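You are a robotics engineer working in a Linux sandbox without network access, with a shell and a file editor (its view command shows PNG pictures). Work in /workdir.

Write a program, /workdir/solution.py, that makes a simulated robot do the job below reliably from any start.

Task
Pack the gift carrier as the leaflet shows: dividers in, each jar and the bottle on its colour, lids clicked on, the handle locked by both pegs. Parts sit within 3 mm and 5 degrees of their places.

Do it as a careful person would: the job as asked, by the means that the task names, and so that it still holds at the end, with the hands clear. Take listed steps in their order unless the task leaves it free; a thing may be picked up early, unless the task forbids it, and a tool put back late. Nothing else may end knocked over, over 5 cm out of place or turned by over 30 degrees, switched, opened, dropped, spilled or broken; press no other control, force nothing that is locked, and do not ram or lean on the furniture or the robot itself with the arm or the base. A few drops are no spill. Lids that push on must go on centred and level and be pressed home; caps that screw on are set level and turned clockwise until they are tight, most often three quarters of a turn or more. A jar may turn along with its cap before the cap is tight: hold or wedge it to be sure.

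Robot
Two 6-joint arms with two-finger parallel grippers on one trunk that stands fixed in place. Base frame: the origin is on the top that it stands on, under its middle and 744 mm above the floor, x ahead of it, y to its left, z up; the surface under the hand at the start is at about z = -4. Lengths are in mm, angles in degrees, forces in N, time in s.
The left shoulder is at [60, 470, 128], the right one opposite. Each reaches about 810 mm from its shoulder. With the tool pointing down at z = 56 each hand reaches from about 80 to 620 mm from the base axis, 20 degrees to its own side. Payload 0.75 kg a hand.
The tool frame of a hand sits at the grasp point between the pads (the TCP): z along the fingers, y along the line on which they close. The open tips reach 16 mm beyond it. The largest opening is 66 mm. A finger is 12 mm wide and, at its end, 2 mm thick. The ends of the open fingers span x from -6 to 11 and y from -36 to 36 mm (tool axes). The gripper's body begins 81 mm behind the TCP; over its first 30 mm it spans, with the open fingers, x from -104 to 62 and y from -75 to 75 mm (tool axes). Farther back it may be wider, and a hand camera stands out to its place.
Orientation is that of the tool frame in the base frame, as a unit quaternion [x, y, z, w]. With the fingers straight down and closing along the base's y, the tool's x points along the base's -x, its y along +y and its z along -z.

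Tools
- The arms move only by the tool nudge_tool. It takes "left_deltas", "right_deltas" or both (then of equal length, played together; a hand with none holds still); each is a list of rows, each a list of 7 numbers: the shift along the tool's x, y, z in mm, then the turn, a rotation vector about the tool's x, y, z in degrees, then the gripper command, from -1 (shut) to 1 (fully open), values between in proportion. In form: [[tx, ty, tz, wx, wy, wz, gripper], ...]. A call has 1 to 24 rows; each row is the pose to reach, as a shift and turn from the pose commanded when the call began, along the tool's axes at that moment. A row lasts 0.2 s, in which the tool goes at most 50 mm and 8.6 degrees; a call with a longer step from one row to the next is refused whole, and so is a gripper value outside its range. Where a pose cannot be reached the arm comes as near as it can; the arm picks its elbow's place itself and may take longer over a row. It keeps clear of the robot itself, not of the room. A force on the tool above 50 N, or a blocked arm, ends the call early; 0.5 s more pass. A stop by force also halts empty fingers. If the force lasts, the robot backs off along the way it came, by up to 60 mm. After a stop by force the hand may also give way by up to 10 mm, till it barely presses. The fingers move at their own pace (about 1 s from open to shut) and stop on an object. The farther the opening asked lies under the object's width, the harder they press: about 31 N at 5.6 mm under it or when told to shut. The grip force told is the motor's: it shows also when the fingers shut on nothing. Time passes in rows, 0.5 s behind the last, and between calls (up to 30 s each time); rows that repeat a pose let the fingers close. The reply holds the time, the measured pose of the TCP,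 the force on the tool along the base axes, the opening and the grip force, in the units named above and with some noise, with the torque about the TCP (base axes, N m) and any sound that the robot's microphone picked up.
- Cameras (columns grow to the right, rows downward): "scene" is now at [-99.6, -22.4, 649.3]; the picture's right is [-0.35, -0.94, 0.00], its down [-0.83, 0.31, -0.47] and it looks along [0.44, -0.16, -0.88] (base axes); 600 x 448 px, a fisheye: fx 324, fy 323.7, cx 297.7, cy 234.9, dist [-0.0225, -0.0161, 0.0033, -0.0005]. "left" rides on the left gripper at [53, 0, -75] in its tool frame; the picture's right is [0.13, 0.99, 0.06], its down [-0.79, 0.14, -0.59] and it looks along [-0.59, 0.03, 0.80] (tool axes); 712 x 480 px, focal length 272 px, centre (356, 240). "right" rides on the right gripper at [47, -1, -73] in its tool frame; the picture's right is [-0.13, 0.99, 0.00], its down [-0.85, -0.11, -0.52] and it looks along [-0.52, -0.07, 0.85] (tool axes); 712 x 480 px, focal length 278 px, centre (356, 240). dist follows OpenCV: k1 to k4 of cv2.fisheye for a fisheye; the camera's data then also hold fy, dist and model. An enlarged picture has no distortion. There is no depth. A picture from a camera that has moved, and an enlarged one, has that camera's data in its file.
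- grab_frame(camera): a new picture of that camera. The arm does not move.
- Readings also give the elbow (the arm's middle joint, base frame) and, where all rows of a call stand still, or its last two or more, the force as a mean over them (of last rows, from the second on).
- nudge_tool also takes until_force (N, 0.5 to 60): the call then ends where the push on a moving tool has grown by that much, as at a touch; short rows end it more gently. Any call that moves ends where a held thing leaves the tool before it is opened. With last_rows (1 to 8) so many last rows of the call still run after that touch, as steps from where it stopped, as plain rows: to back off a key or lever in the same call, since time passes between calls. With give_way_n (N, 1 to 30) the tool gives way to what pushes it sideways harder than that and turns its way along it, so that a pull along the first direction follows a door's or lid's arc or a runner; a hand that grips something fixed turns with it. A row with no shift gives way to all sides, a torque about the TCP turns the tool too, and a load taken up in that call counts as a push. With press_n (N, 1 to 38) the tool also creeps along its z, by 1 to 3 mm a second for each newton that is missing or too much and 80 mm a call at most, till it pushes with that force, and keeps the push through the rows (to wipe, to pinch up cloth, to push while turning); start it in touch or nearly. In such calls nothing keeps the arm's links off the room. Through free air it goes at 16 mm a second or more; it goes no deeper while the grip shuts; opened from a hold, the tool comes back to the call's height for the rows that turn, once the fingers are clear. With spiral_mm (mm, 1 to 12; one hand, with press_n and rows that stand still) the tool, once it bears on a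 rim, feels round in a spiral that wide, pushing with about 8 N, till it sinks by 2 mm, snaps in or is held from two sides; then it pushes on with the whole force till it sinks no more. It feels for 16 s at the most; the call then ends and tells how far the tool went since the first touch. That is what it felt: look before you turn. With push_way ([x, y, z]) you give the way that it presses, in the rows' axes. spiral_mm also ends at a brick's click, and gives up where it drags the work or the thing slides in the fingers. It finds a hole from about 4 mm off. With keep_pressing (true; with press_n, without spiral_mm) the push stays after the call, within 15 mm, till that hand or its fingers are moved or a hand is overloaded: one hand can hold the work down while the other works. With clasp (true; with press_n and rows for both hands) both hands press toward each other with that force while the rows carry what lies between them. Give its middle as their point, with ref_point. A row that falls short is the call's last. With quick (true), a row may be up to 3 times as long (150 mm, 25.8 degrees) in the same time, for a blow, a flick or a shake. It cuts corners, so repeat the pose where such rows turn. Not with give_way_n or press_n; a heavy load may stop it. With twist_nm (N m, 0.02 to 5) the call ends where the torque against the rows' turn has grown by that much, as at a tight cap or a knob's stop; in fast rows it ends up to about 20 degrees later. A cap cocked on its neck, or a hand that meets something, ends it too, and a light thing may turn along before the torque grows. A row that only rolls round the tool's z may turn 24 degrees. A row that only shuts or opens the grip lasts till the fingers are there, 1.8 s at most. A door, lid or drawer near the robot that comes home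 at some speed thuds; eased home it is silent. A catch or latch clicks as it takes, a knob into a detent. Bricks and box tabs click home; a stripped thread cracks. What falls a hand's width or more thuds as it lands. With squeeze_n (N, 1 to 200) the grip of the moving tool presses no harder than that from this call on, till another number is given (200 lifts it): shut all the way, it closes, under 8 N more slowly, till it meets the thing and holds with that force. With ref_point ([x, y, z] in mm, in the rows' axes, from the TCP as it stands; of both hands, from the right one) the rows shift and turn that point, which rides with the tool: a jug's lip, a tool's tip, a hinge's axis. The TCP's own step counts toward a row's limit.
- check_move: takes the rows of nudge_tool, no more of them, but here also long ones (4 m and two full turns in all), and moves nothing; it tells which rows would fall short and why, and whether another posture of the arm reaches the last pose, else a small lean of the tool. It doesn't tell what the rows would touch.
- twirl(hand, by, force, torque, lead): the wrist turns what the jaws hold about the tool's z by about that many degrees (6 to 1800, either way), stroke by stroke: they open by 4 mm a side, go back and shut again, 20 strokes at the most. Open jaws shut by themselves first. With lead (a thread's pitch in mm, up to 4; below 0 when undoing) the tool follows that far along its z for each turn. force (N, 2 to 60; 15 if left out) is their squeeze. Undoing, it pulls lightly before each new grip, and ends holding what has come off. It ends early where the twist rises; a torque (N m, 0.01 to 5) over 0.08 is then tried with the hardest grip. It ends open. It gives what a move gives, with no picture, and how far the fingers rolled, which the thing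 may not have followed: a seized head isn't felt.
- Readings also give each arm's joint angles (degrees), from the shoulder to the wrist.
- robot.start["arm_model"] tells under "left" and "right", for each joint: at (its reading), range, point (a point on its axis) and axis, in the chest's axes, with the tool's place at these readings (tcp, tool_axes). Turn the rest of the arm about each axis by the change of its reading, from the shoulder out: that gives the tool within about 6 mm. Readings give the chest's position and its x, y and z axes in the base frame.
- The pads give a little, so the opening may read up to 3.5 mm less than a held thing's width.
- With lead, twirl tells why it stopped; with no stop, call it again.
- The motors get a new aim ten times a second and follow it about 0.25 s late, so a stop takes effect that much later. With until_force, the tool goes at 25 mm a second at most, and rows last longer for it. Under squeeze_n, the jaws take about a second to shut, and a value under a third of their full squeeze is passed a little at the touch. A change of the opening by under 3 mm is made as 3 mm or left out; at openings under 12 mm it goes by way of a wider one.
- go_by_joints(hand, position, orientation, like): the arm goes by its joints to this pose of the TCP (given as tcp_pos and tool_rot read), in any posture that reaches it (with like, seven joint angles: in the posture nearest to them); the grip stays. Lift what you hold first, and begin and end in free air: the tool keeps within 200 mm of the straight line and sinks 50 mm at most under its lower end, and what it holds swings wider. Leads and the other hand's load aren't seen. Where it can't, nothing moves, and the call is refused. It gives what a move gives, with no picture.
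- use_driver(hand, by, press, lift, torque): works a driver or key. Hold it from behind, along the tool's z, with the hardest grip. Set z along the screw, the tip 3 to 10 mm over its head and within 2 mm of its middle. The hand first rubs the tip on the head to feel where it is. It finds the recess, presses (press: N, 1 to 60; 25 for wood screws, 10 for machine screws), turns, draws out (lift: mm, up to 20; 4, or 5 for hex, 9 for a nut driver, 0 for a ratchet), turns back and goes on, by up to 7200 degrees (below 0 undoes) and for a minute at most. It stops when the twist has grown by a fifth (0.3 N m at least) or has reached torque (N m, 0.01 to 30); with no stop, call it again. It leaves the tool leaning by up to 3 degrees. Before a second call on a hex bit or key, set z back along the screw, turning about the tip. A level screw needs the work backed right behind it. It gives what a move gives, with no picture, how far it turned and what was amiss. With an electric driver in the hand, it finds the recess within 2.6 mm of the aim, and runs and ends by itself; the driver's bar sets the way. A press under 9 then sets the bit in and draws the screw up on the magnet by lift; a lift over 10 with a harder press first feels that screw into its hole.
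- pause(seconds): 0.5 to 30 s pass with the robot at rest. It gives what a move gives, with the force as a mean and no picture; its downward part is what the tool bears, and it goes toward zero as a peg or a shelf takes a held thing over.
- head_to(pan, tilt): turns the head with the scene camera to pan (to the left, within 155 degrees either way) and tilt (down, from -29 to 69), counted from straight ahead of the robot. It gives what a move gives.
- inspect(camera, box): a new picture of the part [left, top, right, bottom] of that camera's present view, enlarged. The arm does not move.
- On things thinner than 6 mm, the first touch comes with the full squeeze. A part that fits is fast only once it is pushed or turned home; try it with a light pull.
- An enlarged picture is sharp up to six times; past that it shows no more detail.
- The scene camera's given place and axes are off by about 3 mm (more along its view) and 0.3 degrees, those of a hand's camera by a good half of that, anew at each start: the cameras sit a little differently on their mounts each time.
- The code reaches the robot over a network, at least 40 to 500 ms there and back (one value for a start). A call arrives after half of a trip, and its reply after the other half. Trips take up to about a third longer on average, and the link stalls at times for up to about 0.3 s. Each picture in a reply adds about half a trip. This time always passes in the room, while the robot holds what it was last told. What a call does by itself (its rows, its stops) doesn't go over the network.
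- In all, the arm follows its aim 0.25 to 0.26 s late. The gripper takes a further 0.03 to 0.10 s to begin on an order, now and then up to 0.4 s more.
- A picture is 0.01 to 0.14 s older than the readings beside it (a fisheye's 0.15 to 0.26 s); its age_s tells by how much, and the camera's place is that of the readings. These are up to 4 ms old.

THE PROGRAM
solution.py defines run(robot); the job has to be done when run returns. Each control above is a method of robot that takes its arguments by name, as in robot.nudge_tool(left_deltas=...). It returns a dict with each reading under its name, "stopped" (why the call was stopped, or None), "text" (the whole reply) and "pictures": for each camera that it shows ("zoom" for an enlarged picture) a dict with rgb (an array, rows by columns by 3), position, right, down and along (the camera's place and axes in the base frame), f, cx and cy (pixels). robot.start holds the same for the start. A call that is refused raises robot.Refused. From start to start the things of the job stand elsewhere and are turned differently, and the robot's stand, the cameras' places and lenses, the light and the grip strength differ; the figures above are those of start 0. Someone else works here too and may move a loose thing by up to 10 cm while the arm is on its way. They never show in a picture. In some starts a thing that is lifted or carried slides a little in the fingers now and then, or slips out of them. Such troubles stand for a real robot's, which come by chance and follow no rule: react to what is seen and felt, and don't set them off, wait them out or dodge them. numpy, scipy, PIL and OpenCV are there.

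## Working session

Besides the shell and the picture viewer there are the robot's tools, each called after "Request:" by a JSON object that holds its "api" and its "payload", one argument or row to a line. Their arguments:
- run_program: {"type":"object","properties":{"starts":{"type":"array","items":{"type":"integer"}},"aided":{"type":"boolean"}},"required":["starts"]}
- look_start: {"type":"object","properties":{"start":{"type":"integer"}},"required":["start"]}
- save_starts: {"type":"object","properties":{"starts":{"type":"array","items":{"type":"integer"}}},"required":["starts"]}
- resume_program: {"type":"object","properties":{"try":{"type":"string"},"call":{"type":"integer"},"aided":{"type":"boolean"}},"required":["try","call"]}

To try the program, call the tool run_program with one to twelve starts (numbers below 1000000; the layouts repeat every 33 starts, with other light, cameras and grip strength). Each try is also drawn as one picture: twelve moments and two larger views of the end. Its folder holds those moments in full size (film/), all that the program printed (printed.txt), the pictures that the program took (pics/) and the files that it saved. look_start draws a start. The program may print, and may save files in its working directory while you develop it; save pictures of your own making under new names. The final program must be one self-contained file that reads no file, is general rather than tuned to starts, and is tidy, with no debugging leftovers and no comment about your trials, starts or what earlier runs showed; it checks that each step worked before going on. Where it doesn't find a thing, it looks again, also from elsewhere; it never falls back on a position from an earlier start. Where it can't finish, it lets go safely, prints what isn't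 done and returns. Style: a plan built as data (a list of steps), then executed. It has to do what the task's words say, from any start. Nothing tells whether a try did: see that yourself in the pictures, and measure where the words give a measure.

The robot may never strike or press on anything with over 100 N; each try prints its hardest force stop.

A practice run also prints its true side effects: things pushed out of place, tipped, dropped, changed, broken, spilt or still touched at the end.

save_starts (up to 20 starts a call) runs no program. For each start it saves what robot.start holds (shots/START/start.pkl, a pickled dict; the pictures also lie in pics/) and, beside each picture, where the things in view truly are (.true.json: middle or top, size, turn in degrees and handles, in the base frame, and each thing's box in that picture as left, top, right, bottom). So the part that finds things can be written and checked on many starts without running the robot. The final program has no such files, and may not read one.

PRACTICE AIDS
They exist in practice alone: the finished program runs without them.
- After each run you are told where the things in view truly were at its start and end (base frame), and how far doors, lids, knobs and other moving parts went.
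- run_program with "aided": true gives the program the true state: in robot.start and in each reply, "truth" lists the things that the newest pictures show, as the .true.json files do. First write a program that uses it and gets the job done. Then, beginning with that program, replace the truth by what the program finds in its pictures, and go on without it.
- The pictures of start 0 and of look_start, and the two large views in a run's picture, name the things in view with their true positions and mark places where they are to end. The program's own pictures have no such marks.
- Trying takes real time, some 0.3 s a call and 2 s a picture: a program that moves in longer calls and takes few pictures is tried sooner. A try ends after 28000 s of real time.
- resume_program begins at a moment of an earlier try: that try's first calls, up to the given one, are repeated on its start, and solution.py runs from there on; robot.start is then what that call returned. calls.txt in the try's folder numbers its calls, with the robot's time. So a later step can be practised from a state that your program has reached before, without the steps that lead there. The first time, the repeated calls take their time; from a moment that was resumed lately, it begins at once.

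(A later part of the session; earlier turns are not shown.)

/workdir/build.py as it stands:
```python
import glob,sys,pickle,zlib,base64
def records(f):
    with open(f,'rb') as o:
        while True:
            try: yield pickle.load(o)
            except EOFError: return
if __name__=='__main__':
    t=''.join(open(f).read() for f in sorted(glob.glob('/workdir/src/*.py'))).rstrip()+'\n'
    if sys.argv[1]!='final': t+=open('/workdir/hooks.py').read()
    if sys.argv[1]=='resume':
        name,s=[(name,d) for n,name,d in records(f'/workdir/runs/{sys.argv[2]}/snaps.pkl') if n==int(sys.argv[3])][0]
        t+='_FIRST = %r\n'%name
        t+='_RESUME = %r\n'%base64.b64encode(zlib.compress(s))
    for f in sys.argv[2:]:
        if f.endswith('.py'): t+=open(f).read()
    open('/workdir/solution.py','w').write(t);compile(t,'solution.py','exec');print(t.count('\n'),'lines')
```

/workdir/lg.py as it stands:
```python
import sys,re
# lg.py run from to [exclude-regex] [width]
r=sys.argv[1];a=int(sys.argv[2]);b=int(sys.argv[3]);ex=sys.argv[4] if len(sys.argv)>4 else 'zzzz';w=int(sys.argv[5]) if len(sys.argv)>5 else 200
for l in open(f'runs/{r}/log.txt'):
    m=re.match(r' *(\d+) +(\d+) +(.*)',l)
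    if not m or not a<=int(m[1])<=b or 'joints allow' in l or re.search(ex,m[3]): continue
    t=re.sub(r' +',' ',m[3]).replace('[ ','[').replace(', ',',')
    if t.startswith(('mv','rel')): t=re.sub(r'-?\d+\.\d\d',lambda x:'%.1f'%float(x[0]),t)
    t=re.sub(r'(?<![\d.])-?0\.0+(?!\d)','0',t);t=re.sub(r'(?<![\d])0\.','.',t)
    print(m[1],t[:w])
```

Request:
{"api": "run_program", "payload": {
  "starts": [99,100,101,102,103,104,105,106,107,108,93],
  "aided": true
}}

```text
start 99: the program ran to its end; ended at 1247 s after 690 calls; force stops 0; side effects: none; picture: runs/050_start99/film.png
truly, at the start (base frame, mm): gift carrier middle [211.0, -16.0, 17.0], turned -93.0 degrees; long divider middle [268.0, 279.0, 16.0], turned 70.0 degrees; short divider middle [231.0, 292.0, 16.0], turned 71.0 degrees; short divider middle [195.0, 306.0, 16.0], turned -111.0 degrees; star anise jar middle [299.0, -139.0, 26.0], turned -97.0 degrees; cinnamon jar middle [398.0, -411.0, 26.0], turned -76.0 degrees; clove jar middle [320.0, -195.0, 26.0], turned -51.0 degrees; cardamom jar middle [336.0, -359.0, 26.0], turned -23.0 degrees; coriander jar middle [343.0, -289.0, 26.0], turned -42.0 degrees; fish sauce bottle middle [424.0, -223.0, 42.0], turned -48.0 degrees; carrying handle middle [378.0, 134.0, 57.0], turned -98.0 degrees; locking peg middle [133.0, 255.0, 4.0], turned 108.0 degrees; locking peg middle [365.0, 312.0, 4.0], turned 64.0 degrees; jar lid middle [89.0, -142.0, 3.0], turned -64.0 degrees; jar lid middle [233.0, -222.0, 3.0], turned 32.0 degrees; jar lid middle [220.0, -282.0, 3.0], turned 111.0 degrees
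truly, at the end (base frame, mm): gift carrier middle [211.0, -18.0, 17.0], turned -92.0 degrees; long divider middle [211.0, -18.0, 22.0], turned 88.0 degrees; short divider middle [212.0, 11.0, 22.0], turned 178.0 degrees; short divider middle [210.0, -48.0, 22.0], turned 178.0 degrees; star anise jar middle [183.0, 41.0, 36.0], turned -144.0 degrees; cinnamon jar middle [181.0, -17.0, 36.0], turned -48.0 degrees; clove jar middle [179.0, -75.0, 36.0], turned -83.0 degrees; cardamom jar middle [242.0, 41.0, 36.0], turned 6.0 degrees; coriander jar middle [238.0, -79.0, 36.0], turned -37.0 degrees; fish sauce bottle middle [241.0, -20.0, 52.0], turned -43.0 degrees; carrying handle middle [210.0, -17.0, 65.0], turned -92.0 degrees; locking peg middle [206.0, -134.0, 23.0], turned -92.0 degrees; locking peg middle [216.0, 98.0, 23.0], turned 88.0 degrees; jar lid middle [183.0, 41.0, 63.0], turned -96.0 degrees; jar lid middle [238.0, -79.0, 63.0], turned 14.0 degrees; jar lid middle [181.0, -17.0, 63.0], turned 109.0 degrees
lid 2: jar 2 is 2.4 mm and 0.0 degrees off its place
The carrier is packed and its handle is locked.
calls 690 cpu 117

start 100: the program ran to its end; ended at 902 s after 629 calls; force stops 0; side effects: none; picture: runs/050_start100/film.png
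truly, at the start (base frame, mm): gift carrier middle [297.0, 101.0, 15.0], turned 87.0 degrees; long divider middle [331.0, 333.0, 14.0], turned 92.0 degrees; short divider middle [292.0, 331.0, 14.0], turned 92.0 degrees; short divider middle [253.0, 329.0, 14.0], turned 92.0 degrees; star anise jar middle [342.0, -157.0, 23.0], turned -91.0 degrees; cinnamon jar middle [397.0, -216.0, 23.0], turned -173.0 degrees; clove jar middle [444.0, -125.0, 23.0], turned -151.0 degrees; cardamom jar middle [429.0, -322.0, 23.0], turned 113.0 degrees; coriander jar middle [370.0, -88.0, 23.0], turned -95.0 degrees; fish sauce bottle middle [321.0, -273.0, 39.0], turned 168.0 degrees; carrying handle middle [444.0, 208.0, 55.0], turned -100.0 degrees; locking peg middle [150.0, 329.0, 1.0], turned 84.0 degrees; locking peg middle [96.0, -224.0, 1.0], turned 13.0 degrees; jar lid middle [180.0, 55.0, 1.0], turned 55.0 degrees; jar lid middle [127.0, -90.0, 1.0], turned -5.0 degrees; jar lid middle [397.0, 421.0, 1.0], turned -98.0 degrees
truly, at the end (base frame, mm): gift carrier middle [297.0, 101.0, 15.0], turned 87.0 degrees; long divider middle [297.0, 101.0, 20.0], turned 87.0 degrees; short divider middle [295.0, 73.0, 20.0], turned 177.0 degrees; short divider middle [298.0, 131.0, 20.0], turned 177.0 degrees; star anise jar middle [324.0, 40.0, 33.0], turned -101.0 degrees; cinnamon jar middle [327.0, 99.0, 33.0], turned -100.0 degrees; clove jar middle [330.0, 159.0, 33.0], turned -132.0 degrees; cardamom jar middle [265.0, 46.0, 33.0], turned 133.0 degrees; coriander jar middle [271.0, 161.0, 33.0], turned -90.0 degrees; fish sauce bottle middle [268.0, 103.0, 49.0], turned -165.0 degrees; carrying handle middle [297.0, 101.0, 63.0], turned -93.0 degrees; locking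 peg middle [303.0, 217.0, 20.0], turned 87.0 degrees; locking peg middle [291.0, -14.0, 20.0], turned -93.0 degrees; jar lid middle [327.0, 99.0, 61.0], turned 37.0 degrees; jar lid middle [330.0, 159.0, 61.0], turned 23.0 degrees; jar lid middle [324.0, 40.0, 61.0], turned -145.0 degrees
jar 1: the jar is not where it was seen
The carrier is packed and its handle is locked.
calls 629 cpu 88

start 101: the program ran to its end; ended at 793 s after 626 calls; force stops 0; side effects: none; picture: runs/050_start101/film.png
truly, at the start (base frame, mm): gift carrier middle [204.0, -13.0, 20.0], turned -90.0 degrees; long divider middle [230.0, 261.0, 18.0], turned 80.0 degrees; short divider middle [188.0, 268.0, 18.0], turned 80.0 degrees; short divider middle [120.0, 284.0, 14.0], turned 81.0 degrees; star anise jar middle [327.0, -330.0, 29.0], turned -99.0 degrees; cinnamon jar middle [220.0, -179.0, 29.0], turned -167.0 degrees; clove jar middle [171.0, -360.0, 29.0], turned -109.0 degrees; cardamom jar middle [300.0, -260.0, 29.0], turned -100.0 degrees; coriander jar middle [238.0, -250.0, 29.0], turned 45.0 degrees; fish sauce bottle middle [297.0, -191.0, 46.0], turned -114.0 degrees; carrying handle middle [349.0, 116.0, 63.0], turned -95.0 degrees; locking peg middle [8.0, -148.0, 5.0], turned -156.0 degrees; locking peg middle [287.0, 309.0, 5.0], turned 84.0 degrees; jar lid middle [0.0, 343.0, 4.0], turned 117.0 degrees; jar lid middle [75.0, -238.0, 4.0], turned -100.0 degrees; jar lid middle [-74.0, -262.0, 4.0], turned -176.0 degrees
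truly, at the end (base frame, mm): gift carrier middle [204.0, -15.0, 20.0], turned -91.0 degrees; long divider middle [204.0, -15.0, 25.0], turned 89.0 degrees; short divider middle [203.0, -47.0, 25.0], turned 179.0 degrees; short divider middle [205.0, 16.0, 25.0], turned -1.0 degrees; star anise jar middle [173.0, 48.0, 40.0], turned -79.0 degrees; cinnamon jar middle [172.0, -15.0, 40.0], turned 125.0 degrees; clove jar middle [172.0, -78.0, 40.0], turned -109.0 degrees; cardamom jar middle [236.0, 49.0, 40.0], turned -93.0 degrees; coriander jar middle [235.0, -79.0, 40.0], turned 59.0 degrees; fish sauce bottle middle [236.0, -15.0, 57.0], turned -114.0 degrees; carrying handle middle [204.0, -15.0, 71.0], turned -91.0 degrees; locking peg middle [203.0, -140.0, 25.0], turned -91.0 degrees; locking peg middle [206.0, 111.0, 25.0], turned 89.0 degrees; jar lid middle [236.0, 49.0, 69.0], turned 27.0 degrees; jar lid middle [172.0, -15.0, 69.0], turned -148.0 degrees; jar lid middle [173.0, 48.0, 69.0], turned 124.0 degrees
jar 4: the right arm was stopped: stopped in row 4 (right hand): the held thing left the tool; the commanded pose is now the measured one
The carrier is packed and its handle is locked.
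calls 626 cpu 92

start 102: the program ran to its end; ended at 870 s after 600 calls; force stops 0; side effects: none; picture: runs/050_start102/film.png
truly, at the start (base frame, mm): gift carrier middle [219.0, 52.0, 18.0], turned -99.0 degrees; long divider middle [219.0, 261.0, 17.0], turned 71.0 degrees; short divider middle [184.0, 273.0, 17.0], turned 71.0 degrees; short divider middle [149.0, 285.0, 17.0], turned 71.0 degrees; star anise jar middle [232.0, -288.0, 26.0], turned 19.0 degrees; cinnamon jar middle [413.0, -234.0, 26.0], turned -88.0 degrees; cardamom jar middle [404.0, -305.0, 26.0], turned -67.0 degrees; clove jar middle [270.0, -183.0, 26.0], turned -109.0 degrees; coriander jar middle [358.0, -133.0, 26.0], turned 169.0 degrees; fish sauce bottle middle [365.0, -395.0, 41.0], turned 129.0 degrees; carrying handle middle [406.0, 67.0, 56.0], turned -103.0 degrees; locking peg middle [96.0, -189.0, 5.0], turned -65.0 degrees; locking peg middle [458.0, -15.0, 5.0], turned 89.0 degrees; jar lid middle [173.0, -135.0, 5.0], turned 90.0 degrees; jar lid middle [315.0, 293.0, 5.0], turned -123.0 degrees; jar lid middle [64.0, -233.0, 5.0], turned 69.0 degrees
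truly, at the end (base frame, mm): gift carrier middle [219.0, 52.0, 18.0], turned -99.0 degrees; long divider middle [219.0, 52.0, 22.0], turned 81.0 degrees; short divider middle [224.0, 79.0, 22.0], turned -9.0 degrees; short divider middle [215.0, 24.0, 22.0], turned -9.0 degrees; star anise jar middle [200.0, 111.0, 35.0], turned 54.0 degrees; cinnamon jar middle [192.0, 56.0, 35.0], turned 1.0 degrees; cardamom jar middle [184.0, 2.0, 35.0], turned -61.0 degrees; clove jar middle [256.0, 103.0, 35.0], turned -80.0 degrees; coriander jar middle [238.0, -7.0, 35.0], turned 160.0 degrees; fish sauce bottle middle [246.0, 48.0, 50.0], turned 157.0 degrees; carrying handle middle [220.0, 52.0, 63.0], turned -99.0 degrees; locking peg middle [203.0, -56.0, 23.0], turned -99.0 degrees; locking peg middle [236.0, 160.0, 23.0], turned 81.0 degrees; jar lid middle [200.0, 111.0, 61.0], turned 97.0 degrees; jar lid middle [192.0, 56.0, 61.0], turned -148.0 degrees; jar lid middle [238.0, -7.0, 61.0], turned 15.0 degrees
The carrier is packed and its handle is locked.
calls 600 cpu 88

start 103: the program ran to its end; ended at 800 s after 631 calls; force stops 0; side effects: none; picture: runs/050_start103/film.png
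truly, at the start (base frame, mm): gift carrier middle [291.0, 27.0, 18.0], turned -92.0 degrees; long divider middle [236.0, 257.0, 17.0], turned 108.0 degrees; short divider middle [198.0, 245.0, 17.0], turned 108.0 degrees; short divider middle [160.0, 232.0, 17.0], turned 108.0 degrees; star anise jar middle [387.0, -262.0, 27.0], turned 162.0 degrees; cinnamon jar middle [363.0, -155.0, 27.0], turned -86.0 degrees; clove jar middle [444.0, -361.0, 27.0], turned -59.0 degrees; cardamom jar middle [449.0, -186.0, 27.0], turned 42.0 degrees; coriander jar middle [271.0, -283.0, 27.0], turned -94.0 degrees; fish sauce bottle middle [212.0, -359.0, 43.0], turned -12.0 degrees; carrying handle middle [396.0, 200.0, 59.0], turned -83.0 degrees; locking peg middle [443.0, -76.0, 4.0], turned 61.0 degrees; locking peg middle [192.0, -188.0, 4.0], turned 102.0 degrees; jar lid middle [112.0, -66.0, 3.0], turned -55.0 degrees; jar lid middle [472.0, 386.0, 3.0], turned -91.0 degrees; jar lid middle [83.0, -296.0, 3.0], turned 173.0 degrees
truly, at the end (base frame, mm): gift carrier middle [291.0, 26.0, 18.0], turned -92.0 degrees; long divider middle [291.0, 26.0, 23.0], turned 89.0 degrees; short divider middle [291.0, -4.0, 23.0], turned -2.0 degrees; short divider middle [291.0, 56.0, 23.0], turned 179.0 degrees; star anise jar middle [264.0, 87.0, 37.0], turned -161.0 degrees; cinnamon jar middle [261.0, 28.0, 37.0], turned -86.0 degrees; clove jar middle [260.0, -33.0, 37.0], turned -31.0 degrees; cardamom jar middle [322.0, 85.0, 37.0], turned 100.0 degrees; coriander jar middle [320.0, -35.0, 37.0], turned -95.0 degrees; fish sauce bottle middle [320.0, 24.0, 53.0], turned -103.0 degrees; carrying handle middle [291.0, 26.0, 67.0], turned -92.0 degrees; locking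 peg middle [295.0, 144.0, 23.0], turned 88.0 degrees; locking peg middle [288.0, -92.0, 23.0], turned -92.0 degrees; jar lid middle [260.0, -33.0, 65.0], turned -89.0 degrees; jar lid middle [261.0, 28.0, 65.0], turned -122.0 degrees; jar lid middle [320.0, -35.0, 65.0], turned 67.0 degrees
The carrier is packed and its handle is locked.
calls 631 cpu 84

start 104: the program ran to its end; ended at 825 s after 645 calls; force stops 0; side effects: none; picture: runs/050_start104/film.png
truly, at the start (base frame, mm): gift carrier middle [271.0, 44.0, 15.0], turned -87.0 degrees; long divider middle [311.0, 274.0, 14.0], turned 93.0 degrees; short divider middle [269.0, 272.0, 14.0], turned 93.0 degrees; short divider middle [228.0, 270.0, 14.0], turned 93.0 degrees; star anise jar middle [321.0, -198.0, 24.0], turned -74.0 degrees; cinnamon jar middle [410.0, -105.0, 24.0], turned -74.0 degrees; clove jar middle [319.0, -358.0, 24.0], turned 88.0 degrees; cardamom jar middle [464.0, -207.0, 24.0], turned -114.0 degrees; coriander jar middle [305.0, -125.0, 24.0], turned 22.0 degrees; fish sauce bottle middle [476.0, -316.0, 41.0], turned -32.0 degrees; carrying handle middle [377.0, 231.0, 58.0], turned -92.0 degrees; locking peg middle [208.0, -170.0, 0.0], turned 130.0 degrees; locking peg middle [216.0, -294.0, 0.0], turned 111.0 degrees; jar lid middle [111.0, 326.0, 0.0], turned 5.0 degrees; jar lid middle [237.0, -236.0, 0.0], turned 62.0 degrees; jar lid middle [186.0, 381.0, 0.0], turned -71.0 degrees
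truly, at the end (base frame, mm): gift carrier middle [271.0, 44.0, 15.0], turned -87.0 degrees; long divider middle [271.0, 44.0, 20.0], turned 93.0 degrees; short divider middle [273.0, 13.0, 20.0], turned -178.0 degrees; short divider middle [270.0, 75.0, 20.0], turned -177.0 degrees; star anise jar middle [237.0, 105.0, 35.0], turned -43.0 degrees; cinnamon jar middle [239.0, 42.0, 35.0], turned -79.0 degrees; clove jar middle [243.0, -19.0, 35.0], turned 106.0 degrees; cardamom jar middle [299.0, 108.0, 35.0], turned -107.0 degrees; coriander jar middle [306.0, -18.0, 35.0], turned 17.0 degrees; fish sauce bottle middle [301.0, 46.0, 51.0], turned -8.0 degrees; carrying handle middle [270.0, 43.0, 66.0], turned -87.0 degrees; locking peg middle [276.0, -79.0, 20.0], turned -87.0 degrees; locking peg middle [266.0, 167.0, 20.0], turned 93.0 degrees; jar lid middle [299.0, 108.0, 64.0], turned 111.0 degrees; jar lid middle [243.0, -19.0, 64.0], turned 63.0 degrees; jar lid middle [306.0, -18.0, 64.0], turned 171.0 degrees
The carrier is packed and its handle is locked.
calls 645 cpu 90

start 105: the program ran to its end; ended at 824 s after 639 calls; force stops 0; side effects: none; picture: runs/050_start105/film.png
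truly, at the start (base frame, mm): gift carrier middle [183.0, 8.0, 15.0], turned -97.0 degrees; long divider middle [119.0, 264.0, 14.0], turned 80.0 degrees; short divider middle [82.0, 270.0, 14.0], turned 80.0 degrees; short divider middle [46.0, 277.0, 14.0], turned 80.0 degrees; star anise jar middle [206.0, -184.0, 24.0], turned -91.0 degrees; cinnamon jar middle [169.0, -250.0, 24.0], turned -155.0 degrees; cardamom jar middle [327.0, -386.0, 24.0], turned -111.0 degrees; clove jar middle [294.0, -168.0, 24.0], turned -101.0 degrees; coriander jar middle [207.0, -382.0, 24.0], turned 81.0 degrees; fish sauce bottle middle [371.0, -298.0, 38.0], turned 175.0 degrees; carrying handle middle [365.0, 138.0, 53.0], turned -81.0 degrees; locking peg middle [292.0, -18.0, 2.0], turned -63.0 degrees; locking peg middle [137.0, -139.0, 2.0], turned 112.0 degrees; jar lid middle [24.0, -153.0, 2.0], turned -102.0 degrees; jar lid middle [221.0, 384.0, 2.0], turned 23.0 degrees; jar lid middle [23.0, -272.0, 2.0], turned -73.0 degrees
truly, at the end (base frame, mm): gift carrier middle [184.0, 11.0, 15.0], turned -97.0 degrees; long divider middle [184.0, 11.0, 20.0], turned 83.0 degrees; short divider middle [180.0, -18.0, 20.0], turned 173.0 degrees; short divider middle [187.0, 38.0, 20.0], turned 173.0 degrees; star anise jar middle [163.0, 70.0, 33.0], turned -30.0 degrees; cinnamon jar middle [155.0, 12.0, 33.0], turned 176.0 degrees; cardamom jar middle [149.0, -41.0, 33.0], turned -87.0 degrees; clove jar middle [217.0, 62.0, 33.0], turned -114.0 degrees; coriander jar middle [204.0, -49.0, 33.0], turned 90.0 degrees; fish sauce bottle middle [211.0, 7.0, 48.0], turned -177.0 degrees; carrying handle middle [184.0, 11.0, 61.0], turned -97.0 degrees; locking peg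 middle [171.0, -99.0, 20.0], turned -97.0 degrees; locking peg middle [197.0, 120.0, 20.0], turned 83.0 degrees; jar lid middle [217.0, 62.0, 59.0], turned -170.0 degrees; jar lid middle [163.0, 70.0, 59.0], turned 0.0 degrees; jar lid middle [204.0, -49.0, 59.0], turned -138.0 degrees
The carrier is packed and its handle is locked.
calls 639 cpu 98

start 106: the program ran to its end; ended at 973 s after 674 calls; force stops 0; side effects: none; picture: runs/050_start106/film.png
truly, at the start (base frame, mm): gift carrier middle [261.0, -2.0, 11.0], turned -93.0 degrees; long divider middle [233.0, 274.0, 10.0], turned 54.0 degrees; short divider middle [203.0, 296.0, 10.0], turned 54.0 degrees; short divider middle [173.0, 317.0, 10.0], turned 54.0 degrees; star anise jar middle [345.0, -402.0, 19.0], turned 146.0 degrees; cinnamon jar middle [314.0, -230.0, 19.0], turned -133.0 degrees; clove jar middle [279.0, -320.0, 19.0], turned -20.0 degrees; cardamom jar middle [469.0, -202.0, 19.0], turned -11.0 degrees; coriander jar middle [367.0, -202.0, 19.0], turned -170.0 degrees; fish sauce bottle middle [445.0, -329.0, 34.0], turned -74.0 degrees; carrying handle middle [397.0, 128.0, 49.0], turned -88.0 degrees; locking peg middle [154.0, -222.0, -2.0], turned -78.0 degrees; locking peg middle [453.0, -136.0, -2.0], turned -80.0 degrees; jar lid middle [258.0, 476.0, -2.0], turned -107.0 degrees; jar lid middle [224.0, -219.0, -2.0], turned 162.0 degrees; jar lid middle [114.0, -278.0, -2.0], turned -58.0 degrees
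truly, at the end (base frame, mm): gift carrier middle [262.0, -3.0, 11.0], turned -93.0 degrees; long divider middle [262.0, -3.0, 15.0], turned 87.0 degrees; short divider middle [260.0, -30.0, 15.0], turned 177.0 degrees; short divider middle [264.0, 25.0, 15.0], turned -3.0 degrees; star anise jar middle [236.0, 54.0, 28.0], turned -179.0 degrees; cinnamon jar middle [233.0, -1.0, 28.0], turned -129.0 degrees; clove jar middle [230.0, -57.0, 28.0], turned -8.0 degrees; cardamom jar middle [293.0, 51.0, 28.0], turned -7.0 degrees; coriander jar middle [286.0, -60.0, 28.0], turned -165.0 degrees; fish sauce bottle middle [290.0, -5.0, 43.0], turned -54.0 degrees; carrying handle middle [262.0, -2.0, 56.0], turned -93.0 degrees; locking peg middle [256.0, -112.0, 16.0], turned -93.0 degrees; locking peg middle [267.0, 107.0, 16.0], turned 87.0 degrees; jar lid middle [236.0, 54.0, 54.0], turned -140.0 degrees; jar lid middle [230.0, -57.0, 54.0], turned 144.0 degrees; jar lid middle [293.0, 51.0, 54.0], turned 164.0 degrees
The carrier is packed and its handle is locked.
calls 674 cpu 90

start 107: the program ran to its end; ended at 916 s after 689 calls; force stops 0; side effects: none; picture: runs/050_start107/film.png
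truly, at the start (base frame, mm): gift carrier middle [326.0, 40.0, 20.0], turned -96.0 degrees; long divider middle [365.0, 280.0, 19.0], turned 83.0 degrees; short divider middle [325.0, 285.0, 19.0], turned 83.0 degrees; short divider middle [284.0, 290.0, 19.0], turned 83.0 degrees; star anise jar middle [402.0, -291.0, 30.0], turned -113.0 degrees; cinnamon jar middle [265.0, -323.0, 30.0], turned -89.0 degrees; cardamom jar middle [378.0, -205.0, 30.0], turned -88.0 degrees; clove jar middle [325.0, -141.0, 30.0], turned -160.0 degrees; coriander jar middle [488.0, -257.0, 30.0], turned -90.0 degrees; fish sauce bottle middle [306.0, -237.0, 46.0], turned 7.0 degrees; carrying handle middle [432.0, 155.0, 62.0], turned -83.0 degrees; locking peg middle [135.0, -82.0, 6.0], turned 154.0 degrees; locking peg middle [433.0, -74.0, 6.0], turned -156.0 degrees; jar lid middle [258.0, 384.0, 6.0], turned -100.0 degrees; jar lid middle [241.0, -155.0, 6.0], turned -75.0 degrees; jar lid middle [104.0, -171.0, 6.0], turned -135.0 degrees
truly, at the end (base frame, mm): gift carrier middle [326.0, 40.0, 20.0], turned -96.0 degrees; long divider middle [326.0, 40.0, 25.0], turned 84.0 degrees; short divider middle [330.0, 70.0, 25.0], turned 174.0 degrees; short divider middle [323.0, 9.0, 25.0], turned 174.0 degrees; star anise jar middle [302.0, 104.0, 40.0], turned -81.0 degrees; cinnamon jar middle [295.0, 44.0, 40.0], turned -90.0 degrees; cardamom jar middle [289.0, -19.0, 40.0], turned -95.0 degrees; clove jar middle [363.0, 96.0, 40.0], turned -129.0 degrees; coriander jar middle [349.0, -26.0, 40.0], turned -88.0 degrees; fish sauce bottle middle [357.0, 37.0, 56.0], turned 2.0 degrees; carrying handle middle [326.0, 40.0, 71.0], turned -96.0 degrees; locking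 peg middle [313.0, -81.0, 26.0], turned -96.0 degrees; locking peg middle [339.0, 160.0, 26.0], turned 84.0 degrees; jar lid middle [295.0, 44.0, 68.0], turned -135.0 degrees; jar lid middle [289.0, -19.0, 68.0], turned -81.0 degrees; jar lid middle [349.0, -26.0, 68.0], turned 176.0 degrees
jar 1: the right arm was stopped: stopped in row 5 (right hand): the held thing left the tool; the commanded pose is now the measured one
jar 5: something holds the left hand back
peg 2: the peg is not where it was seen
The carrier is packed and its handle is locked.
calls 689 cpu 87

start 108: the program ran to its end; ended at 785 s after 638 calls; force stops 0; side effects: none; picture: runs/050_start108/film.png
truly, at the start (base frame, mm): gift carrier middle [273.0, 31.0, 16.0], turned -85.0 degrees; long divider middle [339.0, 266.0, 15.0], turned 79.0 degrees; short divider middle [300.0, 274.0, 15.0], turned 79.0 degrees; short divider middle [261.0, 281.0, 15.0], turned 79.0 degrees; star anise jar middle [448.0, -347.0, 25.0], turned -86.0 degrees; cinnamon jar middle [175.0, -246.0, 25.0], turned 16.0 degrees; clove jar middle [295.0, -179.0, 25.0], turned 9.0 degrees; cardamom jar middle [312.0, -297.0, 25.0], turned -93.0 degrees; coriander jar middle [426.0, -223.0, 25.0], turned -153.0 degrees; fish sauce bottle middle [353.0, -251.0, 41.0], turned 22.0 degrees; carrying handle middle [424.0, 153.0, 57.0], turned -100.0 degrees; locking peg middle [195.0, 415.0, 2.0], turned 21.0 degrees; locking peg middle [240.0, -195.0, 2.0], turned 17.0 degrees; jar lid middle [142.0, -165.0, 1.0], turned 58.0 degrees; jar lid middle [502.0, 304.0, 1.0], turned -93.0 degrees; jar lid middle [172.0, -345.0, 1.0], turned -69.0 degrees
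truly, at the end (base frame, mm): gift carrier middle [273.0, 31.0, 16.0], turned -85.0 degrees; long divider middle [273.0, 31.0, 21.0], turned 95.0 degrees; short divider middle [276.0, 2.0, 21.0], turned -175.0 degrees; short divider middle [270.0, 60.0, 21.0], turned -175.0 degrees; star anise jar middle [238.0, 87.0, 35.0], turned -66.0 degrees; cinnamon jar middle [243.0, 27.0, 35.0], turned -2.0 degrees; clove jar middle [249.0, -32.0, 35.0], turned 13.0 degrees; cardamom jar middle [297.0, 93.0, 35.0], turned -112.0 degrees; coriander jar middle [309.0, -27.0, 35.0], turned -141.0 degrees; fish sauce bottle middle [303.0, 33.0, 51.0], turned 27.0 degrees; carrying handle middle [273.0, 30.0, 65.0], turned -85.0 degrees; locking peg middle [262.0, 149.0, 21.0], turned 95.0 degrees; locking peg middle [284.0, -87.0, 21.0], turned -85.0 degrees; jar lid middle [243.0, 27.0, 63.0], turned 37.0 degrees; jar lid middle [309.0, -27.0, 63.0], turned -126.0 degrees; jar lid middle [297.0, 93.0, 63.0], turned 176.0 degrees
jar 5: the right arm was stopped: stopped in row 4 (right hand): the held thing left the tool; the commanded pose is now the measured one
The carrier is packed and its handle is locked.
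calls 638 cpu 82

start 93: the program ran to its end; ended at 863 s after 641 calls; force stops 0; side effects: none; picture: runs/050_start93/film.png
truly, at the start (base frame, mm): gift carrier middle [236.0, -5.0, 20.0], turned -117.0 degrees; long divider middle [292.0, 219.0, 19.0], turned 60.0 degrees; short divider middle [259.0, 237.0, 19.0], turned 61.0 degrees; short divider middle [226.0, 256.0, 19.0], turned 60.0 degrees; star anise jar middle [380.0, -361.0, 28.0], turned 83.0 degrees; cinnamon jar middle [243.0, -404.0, 28.0], turned -132.0 degrees; clove jar middle [294.0, -319.0, 28.0], turned -91.0 degrees; cardamom jar middle [308.0, -259.0, 28.0], turned -99.0 degrees; coriander jar middle [403.0, -245.0, 28.0], turned -84.0 degrees; fish sauce bottle middle [229.0, -181.0, 43.0], turned -100.0 degrees; carrying handle middle [384.0, 133.0, 59.0], turned -95.0 degrees; locking peg middle [107.0, -228.0, 7.0], turned -32.0 degrees; locking peg middle [63.0, -180.0, 7.0], turned 147.0 degrees; jar lid middle [61.0, -337.0, 6.0], turned -142.0 degrees; jar lid middle [154.0, 282.0, 6.0], turned -138.0 degrees; jar lid middle [346.0, -145.0, 6.0], turned -40.0 degrees
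truly, at the end (base frame, mm): gift carrier middle [236.0, -5.0, 20.0], turned -117.0 degrees; long divider middle [237.0, -5.0, 25.0], turned 63.0 degrees; short divider middle [249.0, 20.0, 25.0], turned 153.0 degrees; short divider middle [224.0, -30.0, 25.0], turned 153.0 degrees; star anise jar middle [236.0, 58.0, 38.0], turned 169.0 degrees; cinnamon jar middle [211.0, 8.0, 38.0], turned -128.0 degrees; clove jar middle [185.0, -43.0, 38.0], turned -43.0 degrees; cardamom jar middle [288.0, 33.0, 38.0], turned -127.0 degrees; coriander jar middle [236.0, -69.0, 38.0], turned -95.0 degrees; fish sauce bottle middle [260.0, -18.0, 53.0], turned -44.0 degrees; carrying handle middle [236.0, -5.0, 66.0], turned -117.0 degrees; locking peg middle [186.0, -105.0, 25.0], turned -117.0 degrees; locking peg middle [287.0, 95.0, 25.0], turned 63.0 degrees; jar lid middle [288.0, 33.0, 64.0], turned 23.0 degrees; jar lid middle [236.0, 58.0, 64.0], turned -146.0 degrees; jar lid middle [185.0, -43.0, 64.0], turned 9.0 degrees
jar 1: a jar nearby is not where it was seen
The carrier is packed and its handle is locked.
calls 641 cpu 99
```

```bash
cd /workdir; python3 chk.py $(cd runs; ls -d 050_*); run=050_start107; n=$(grep -m1 "holds the left hand back" runs/$run/log.txt | awk '{print $1}'); echo == $run $n; python3 lg.py $run $((n-14)) $((n+30)) 'search_table|>recover|>perform|^fit' 200 | tail -52
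```

```text
050_start100 div 0.9 0.9 0.7 end j1.2 j0.5 j1.2 j1.8 j0.5 b0.5 h0.3 p0.2/9 p0.6/5 | true jars 1.3 1.0 0.9 1.9 0.5 0.4 tilts p4 p4 snaps 5 watches 37
050_start101 div 0.6 1.1 0.5 end j0.6 j0.8 j1.1 j0.6 j0.3 b0.8 h0.9 p0.6/7 p0.7/5 | true jars 1.2 0.8 0.3 1.0 0.4 0.1 tilts p4 p4 snaps 5 watches 36
050_start102 div 0.3 0.6 0.6 end j0.7 j0.2 j0.8 j0.6 j0.6 b1.0 h0.6 p0.4 p0.4/4 | true jars 0.2 0.2 0.8 1.0 0.3 0.7 tilts p4 p4 snaps 5 watches 37
050_start103 div 0.7 1.3 0.8 end j0.6 j0.6 j1.5 j0.7 j0.4 b1.5 h0.8 p0.6 p0.5/4 | true jars 1.0 1.1 0.5 1.0 0.6 1.7 tilts p4 p4 snaps 5 watches 38
050_start104 div 0.1 0.9 0.8 end j1.6 j0.2 j0.7 j1.1 j0.3 b0.8 h1.0 p0.4/7 p0.7/4 | true jars 0.3 1.1 1.0 0.7 1.5 1.4 tilts p4 p4 snaps 5 watches 38
050_start105 div 0.1 0.8 0.6 end j0.4 j2.1 j1.4 j1.3 j0.9 b1.1 h0.8 p0.6/5 p0.7/5 | true jars 0.6 2.4 0.8 1.5 1.6 0.8 tilts p4 p4 snaps 5 watches 39
050_start106 div 0.5 0.3 0.4 end j0.4 j0.7 j1.0 j0.4 j0.4 b0.9 h0.7 p0.4/7 p0.5/4 | true jars 0.8 1.1 1.3 0.8 0.8 1.0 tilts p4 p4 snaps 5 watches 38
050_start107 div 1.0 0.6 0.7 end j0.8 j1.6 j0.5 j2.0 j1.8 b0.5 h1.0 p0.6 p0.4/4 | true jars 0.2 1.0 0.9 1.6 1.6 0.7 tilts p4 p4 snaps 5 watches 38
050_start108 div 0.2 1.4 1.0 end j0.6 j1.4 j0.8 j1.3 j0.6 b1.0 h1.0 p0.3/7 p0.3/3 | true jars 1.1 1.2 0.6 0.6 1.2 0.8 tilts p4 p4 snaps 5 watches 36
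050_start93 div 0.2 0.3 0.6 end j0.5 j0.4 j1.2 j0.7 j0.8 b1.8 h0.8 p0.7/6 p0.4/5 | true jars 0.7 0.2 0.4 0.9 0.6 1.6 tilts p4 p4 snaps 5 watches 38
050_start99 div 0.6 0.6 0.6 end j0.5 j1.0 j1.3 j1.9 b1.3 j0.4 h1.0 p0.6 p0.6/3 | true jars 1.5 0.7 0.4 1.8 1.1 1.0 tilts p4 p4 snaps 5 watches 40
== 050_start107 292
278 mv 4 [352.3 -19.7 72.6] miss [-1.1 .2 .3] [-.1 .1 0] gap 43.6
279 mv 4 [352.3 -19.7 63.0] miss [-.6 .8 1.8] [.1 0 0] gap 43.6
280 mv 2 [352.3 -19.7 68.8] miss [.3 .3 -.2] [0 0 .2] gap 43.6
281 mv 3 [352.3 -19.7 63.8] miss [.4 .2 1.1] [-.1 0 0] gap 43.6
281 >let_go right carrier@[328,44,-2]
282 fingers 52.1 52.6
283 mv 7 [352.9 -19.4 105.1] miss [.2 .1 1.5] [.1 -.1 -.1] gap 52.6
286 >measure jar@[353,-20,10] right
286 MEASURED jar .7 0 [.34 -.60 .24] [.01 0 0] seat [-61,-31]
286 >take left jar@[327,-136,-2] cost 6.6 tilt 28 seat q[-64,49,49,-8,53,3]
287 mv 21 [310.0 -370.0 320.0] miss [-.6 -.2 -1.8] [.1 .4 -.1] gap 52.6
289 mv 28 [326.0 -133.6 93.5] miss [-1.6 .3 -9.4] [.5 .4 .1] gap 57.4
289 >locate left jar@[327,-136,-2]
292 mv 1 [325.3 -133.6 84.2] miss [2.4 .5 9.8] [-.7 -.3 .2] gap 57.4
292 SETBACK something holds the left hand back
294 mv 27 [310.0 325.0 320.0] miss [.3 .2 .8] [0 -.1 .2] gap 57.4
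302 scene carrier@[328,44,-2] leaflet@[546,-73,-2] handle@[434,160,-2] bottle@[309,-233,-3] jar@[326,-136,-1]h-87 lid@[106,-168,-2] lid@[244,-151,-2] lid@[258,388,-2] lid@[445,0,-2] lid@[411,408,-2] peg@[
302 >take left jar@[326,-136,-1] cost 6.7 tilt 33 seat q[-67,46,56,6,46,-21]
304 mv 28 [324.0 -133.2 94.2] miss [0 -.5 6.8] [-.4 -.4 -.3] gap 57.4
304 >locate left jar@[326,-136,-1]
307 mv 3 [323.9 -133.2 84.6] miss [.6 .3 .7] [.1 0 .1] gap 57.4
308 mv 5 [323.9 -133.2 55.5] miss [-.3 -.2 -.2] [-.2 .1 .1] gap 57.4
309 fingers 0 43.8
310 mv 6 [323.8 -132.9 84.5] miss [1.5 1.5 -6.3] [.5 0 .4] gap 43.8
310 >stand_in left
311 mv 19 [360.4 103.9 110.5] miss [.4 .9 -.8] [.1 .3 -.2] gap 43.8
311 >watch left
314 rel [1.4 .1 44.6 .3 -.6 -.1] pads [0 .2 .6 -.4 0 .1] fix [0 -.3 -.1 -.1 .2 0]
315 mv 3 [360.0 103.7 102.0] miss [.7 .3 -.5] [.5 -.1 .1] gap 43.8
316 mv 5 [360.0 103.7 93.0] miss [.7 .2 -1.0] [-.1 .1 0] gap 43.8
316 >watch left
319 rel [-.1 .1 27.7 .2 0 .1] pads [0 .2 .6 -.4 .1 .1] fix [-.2 .2 -.2 -.2 .3 -.1]
320 mv 4 [360.3 104.1 82.6] miss [.2 .6 -.1] [-.1 .3 .2] gap 43.8
321 mv 4 [360.3 104.1 73.2] miss [.3 -.6 -.6] [-.3 .4 .1] gap 43.8
322 mv 3 [360.3 104.1 63.7] miss [.5 -.5 1.8] [-.1 -.2 -.1] gap 43.8
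```

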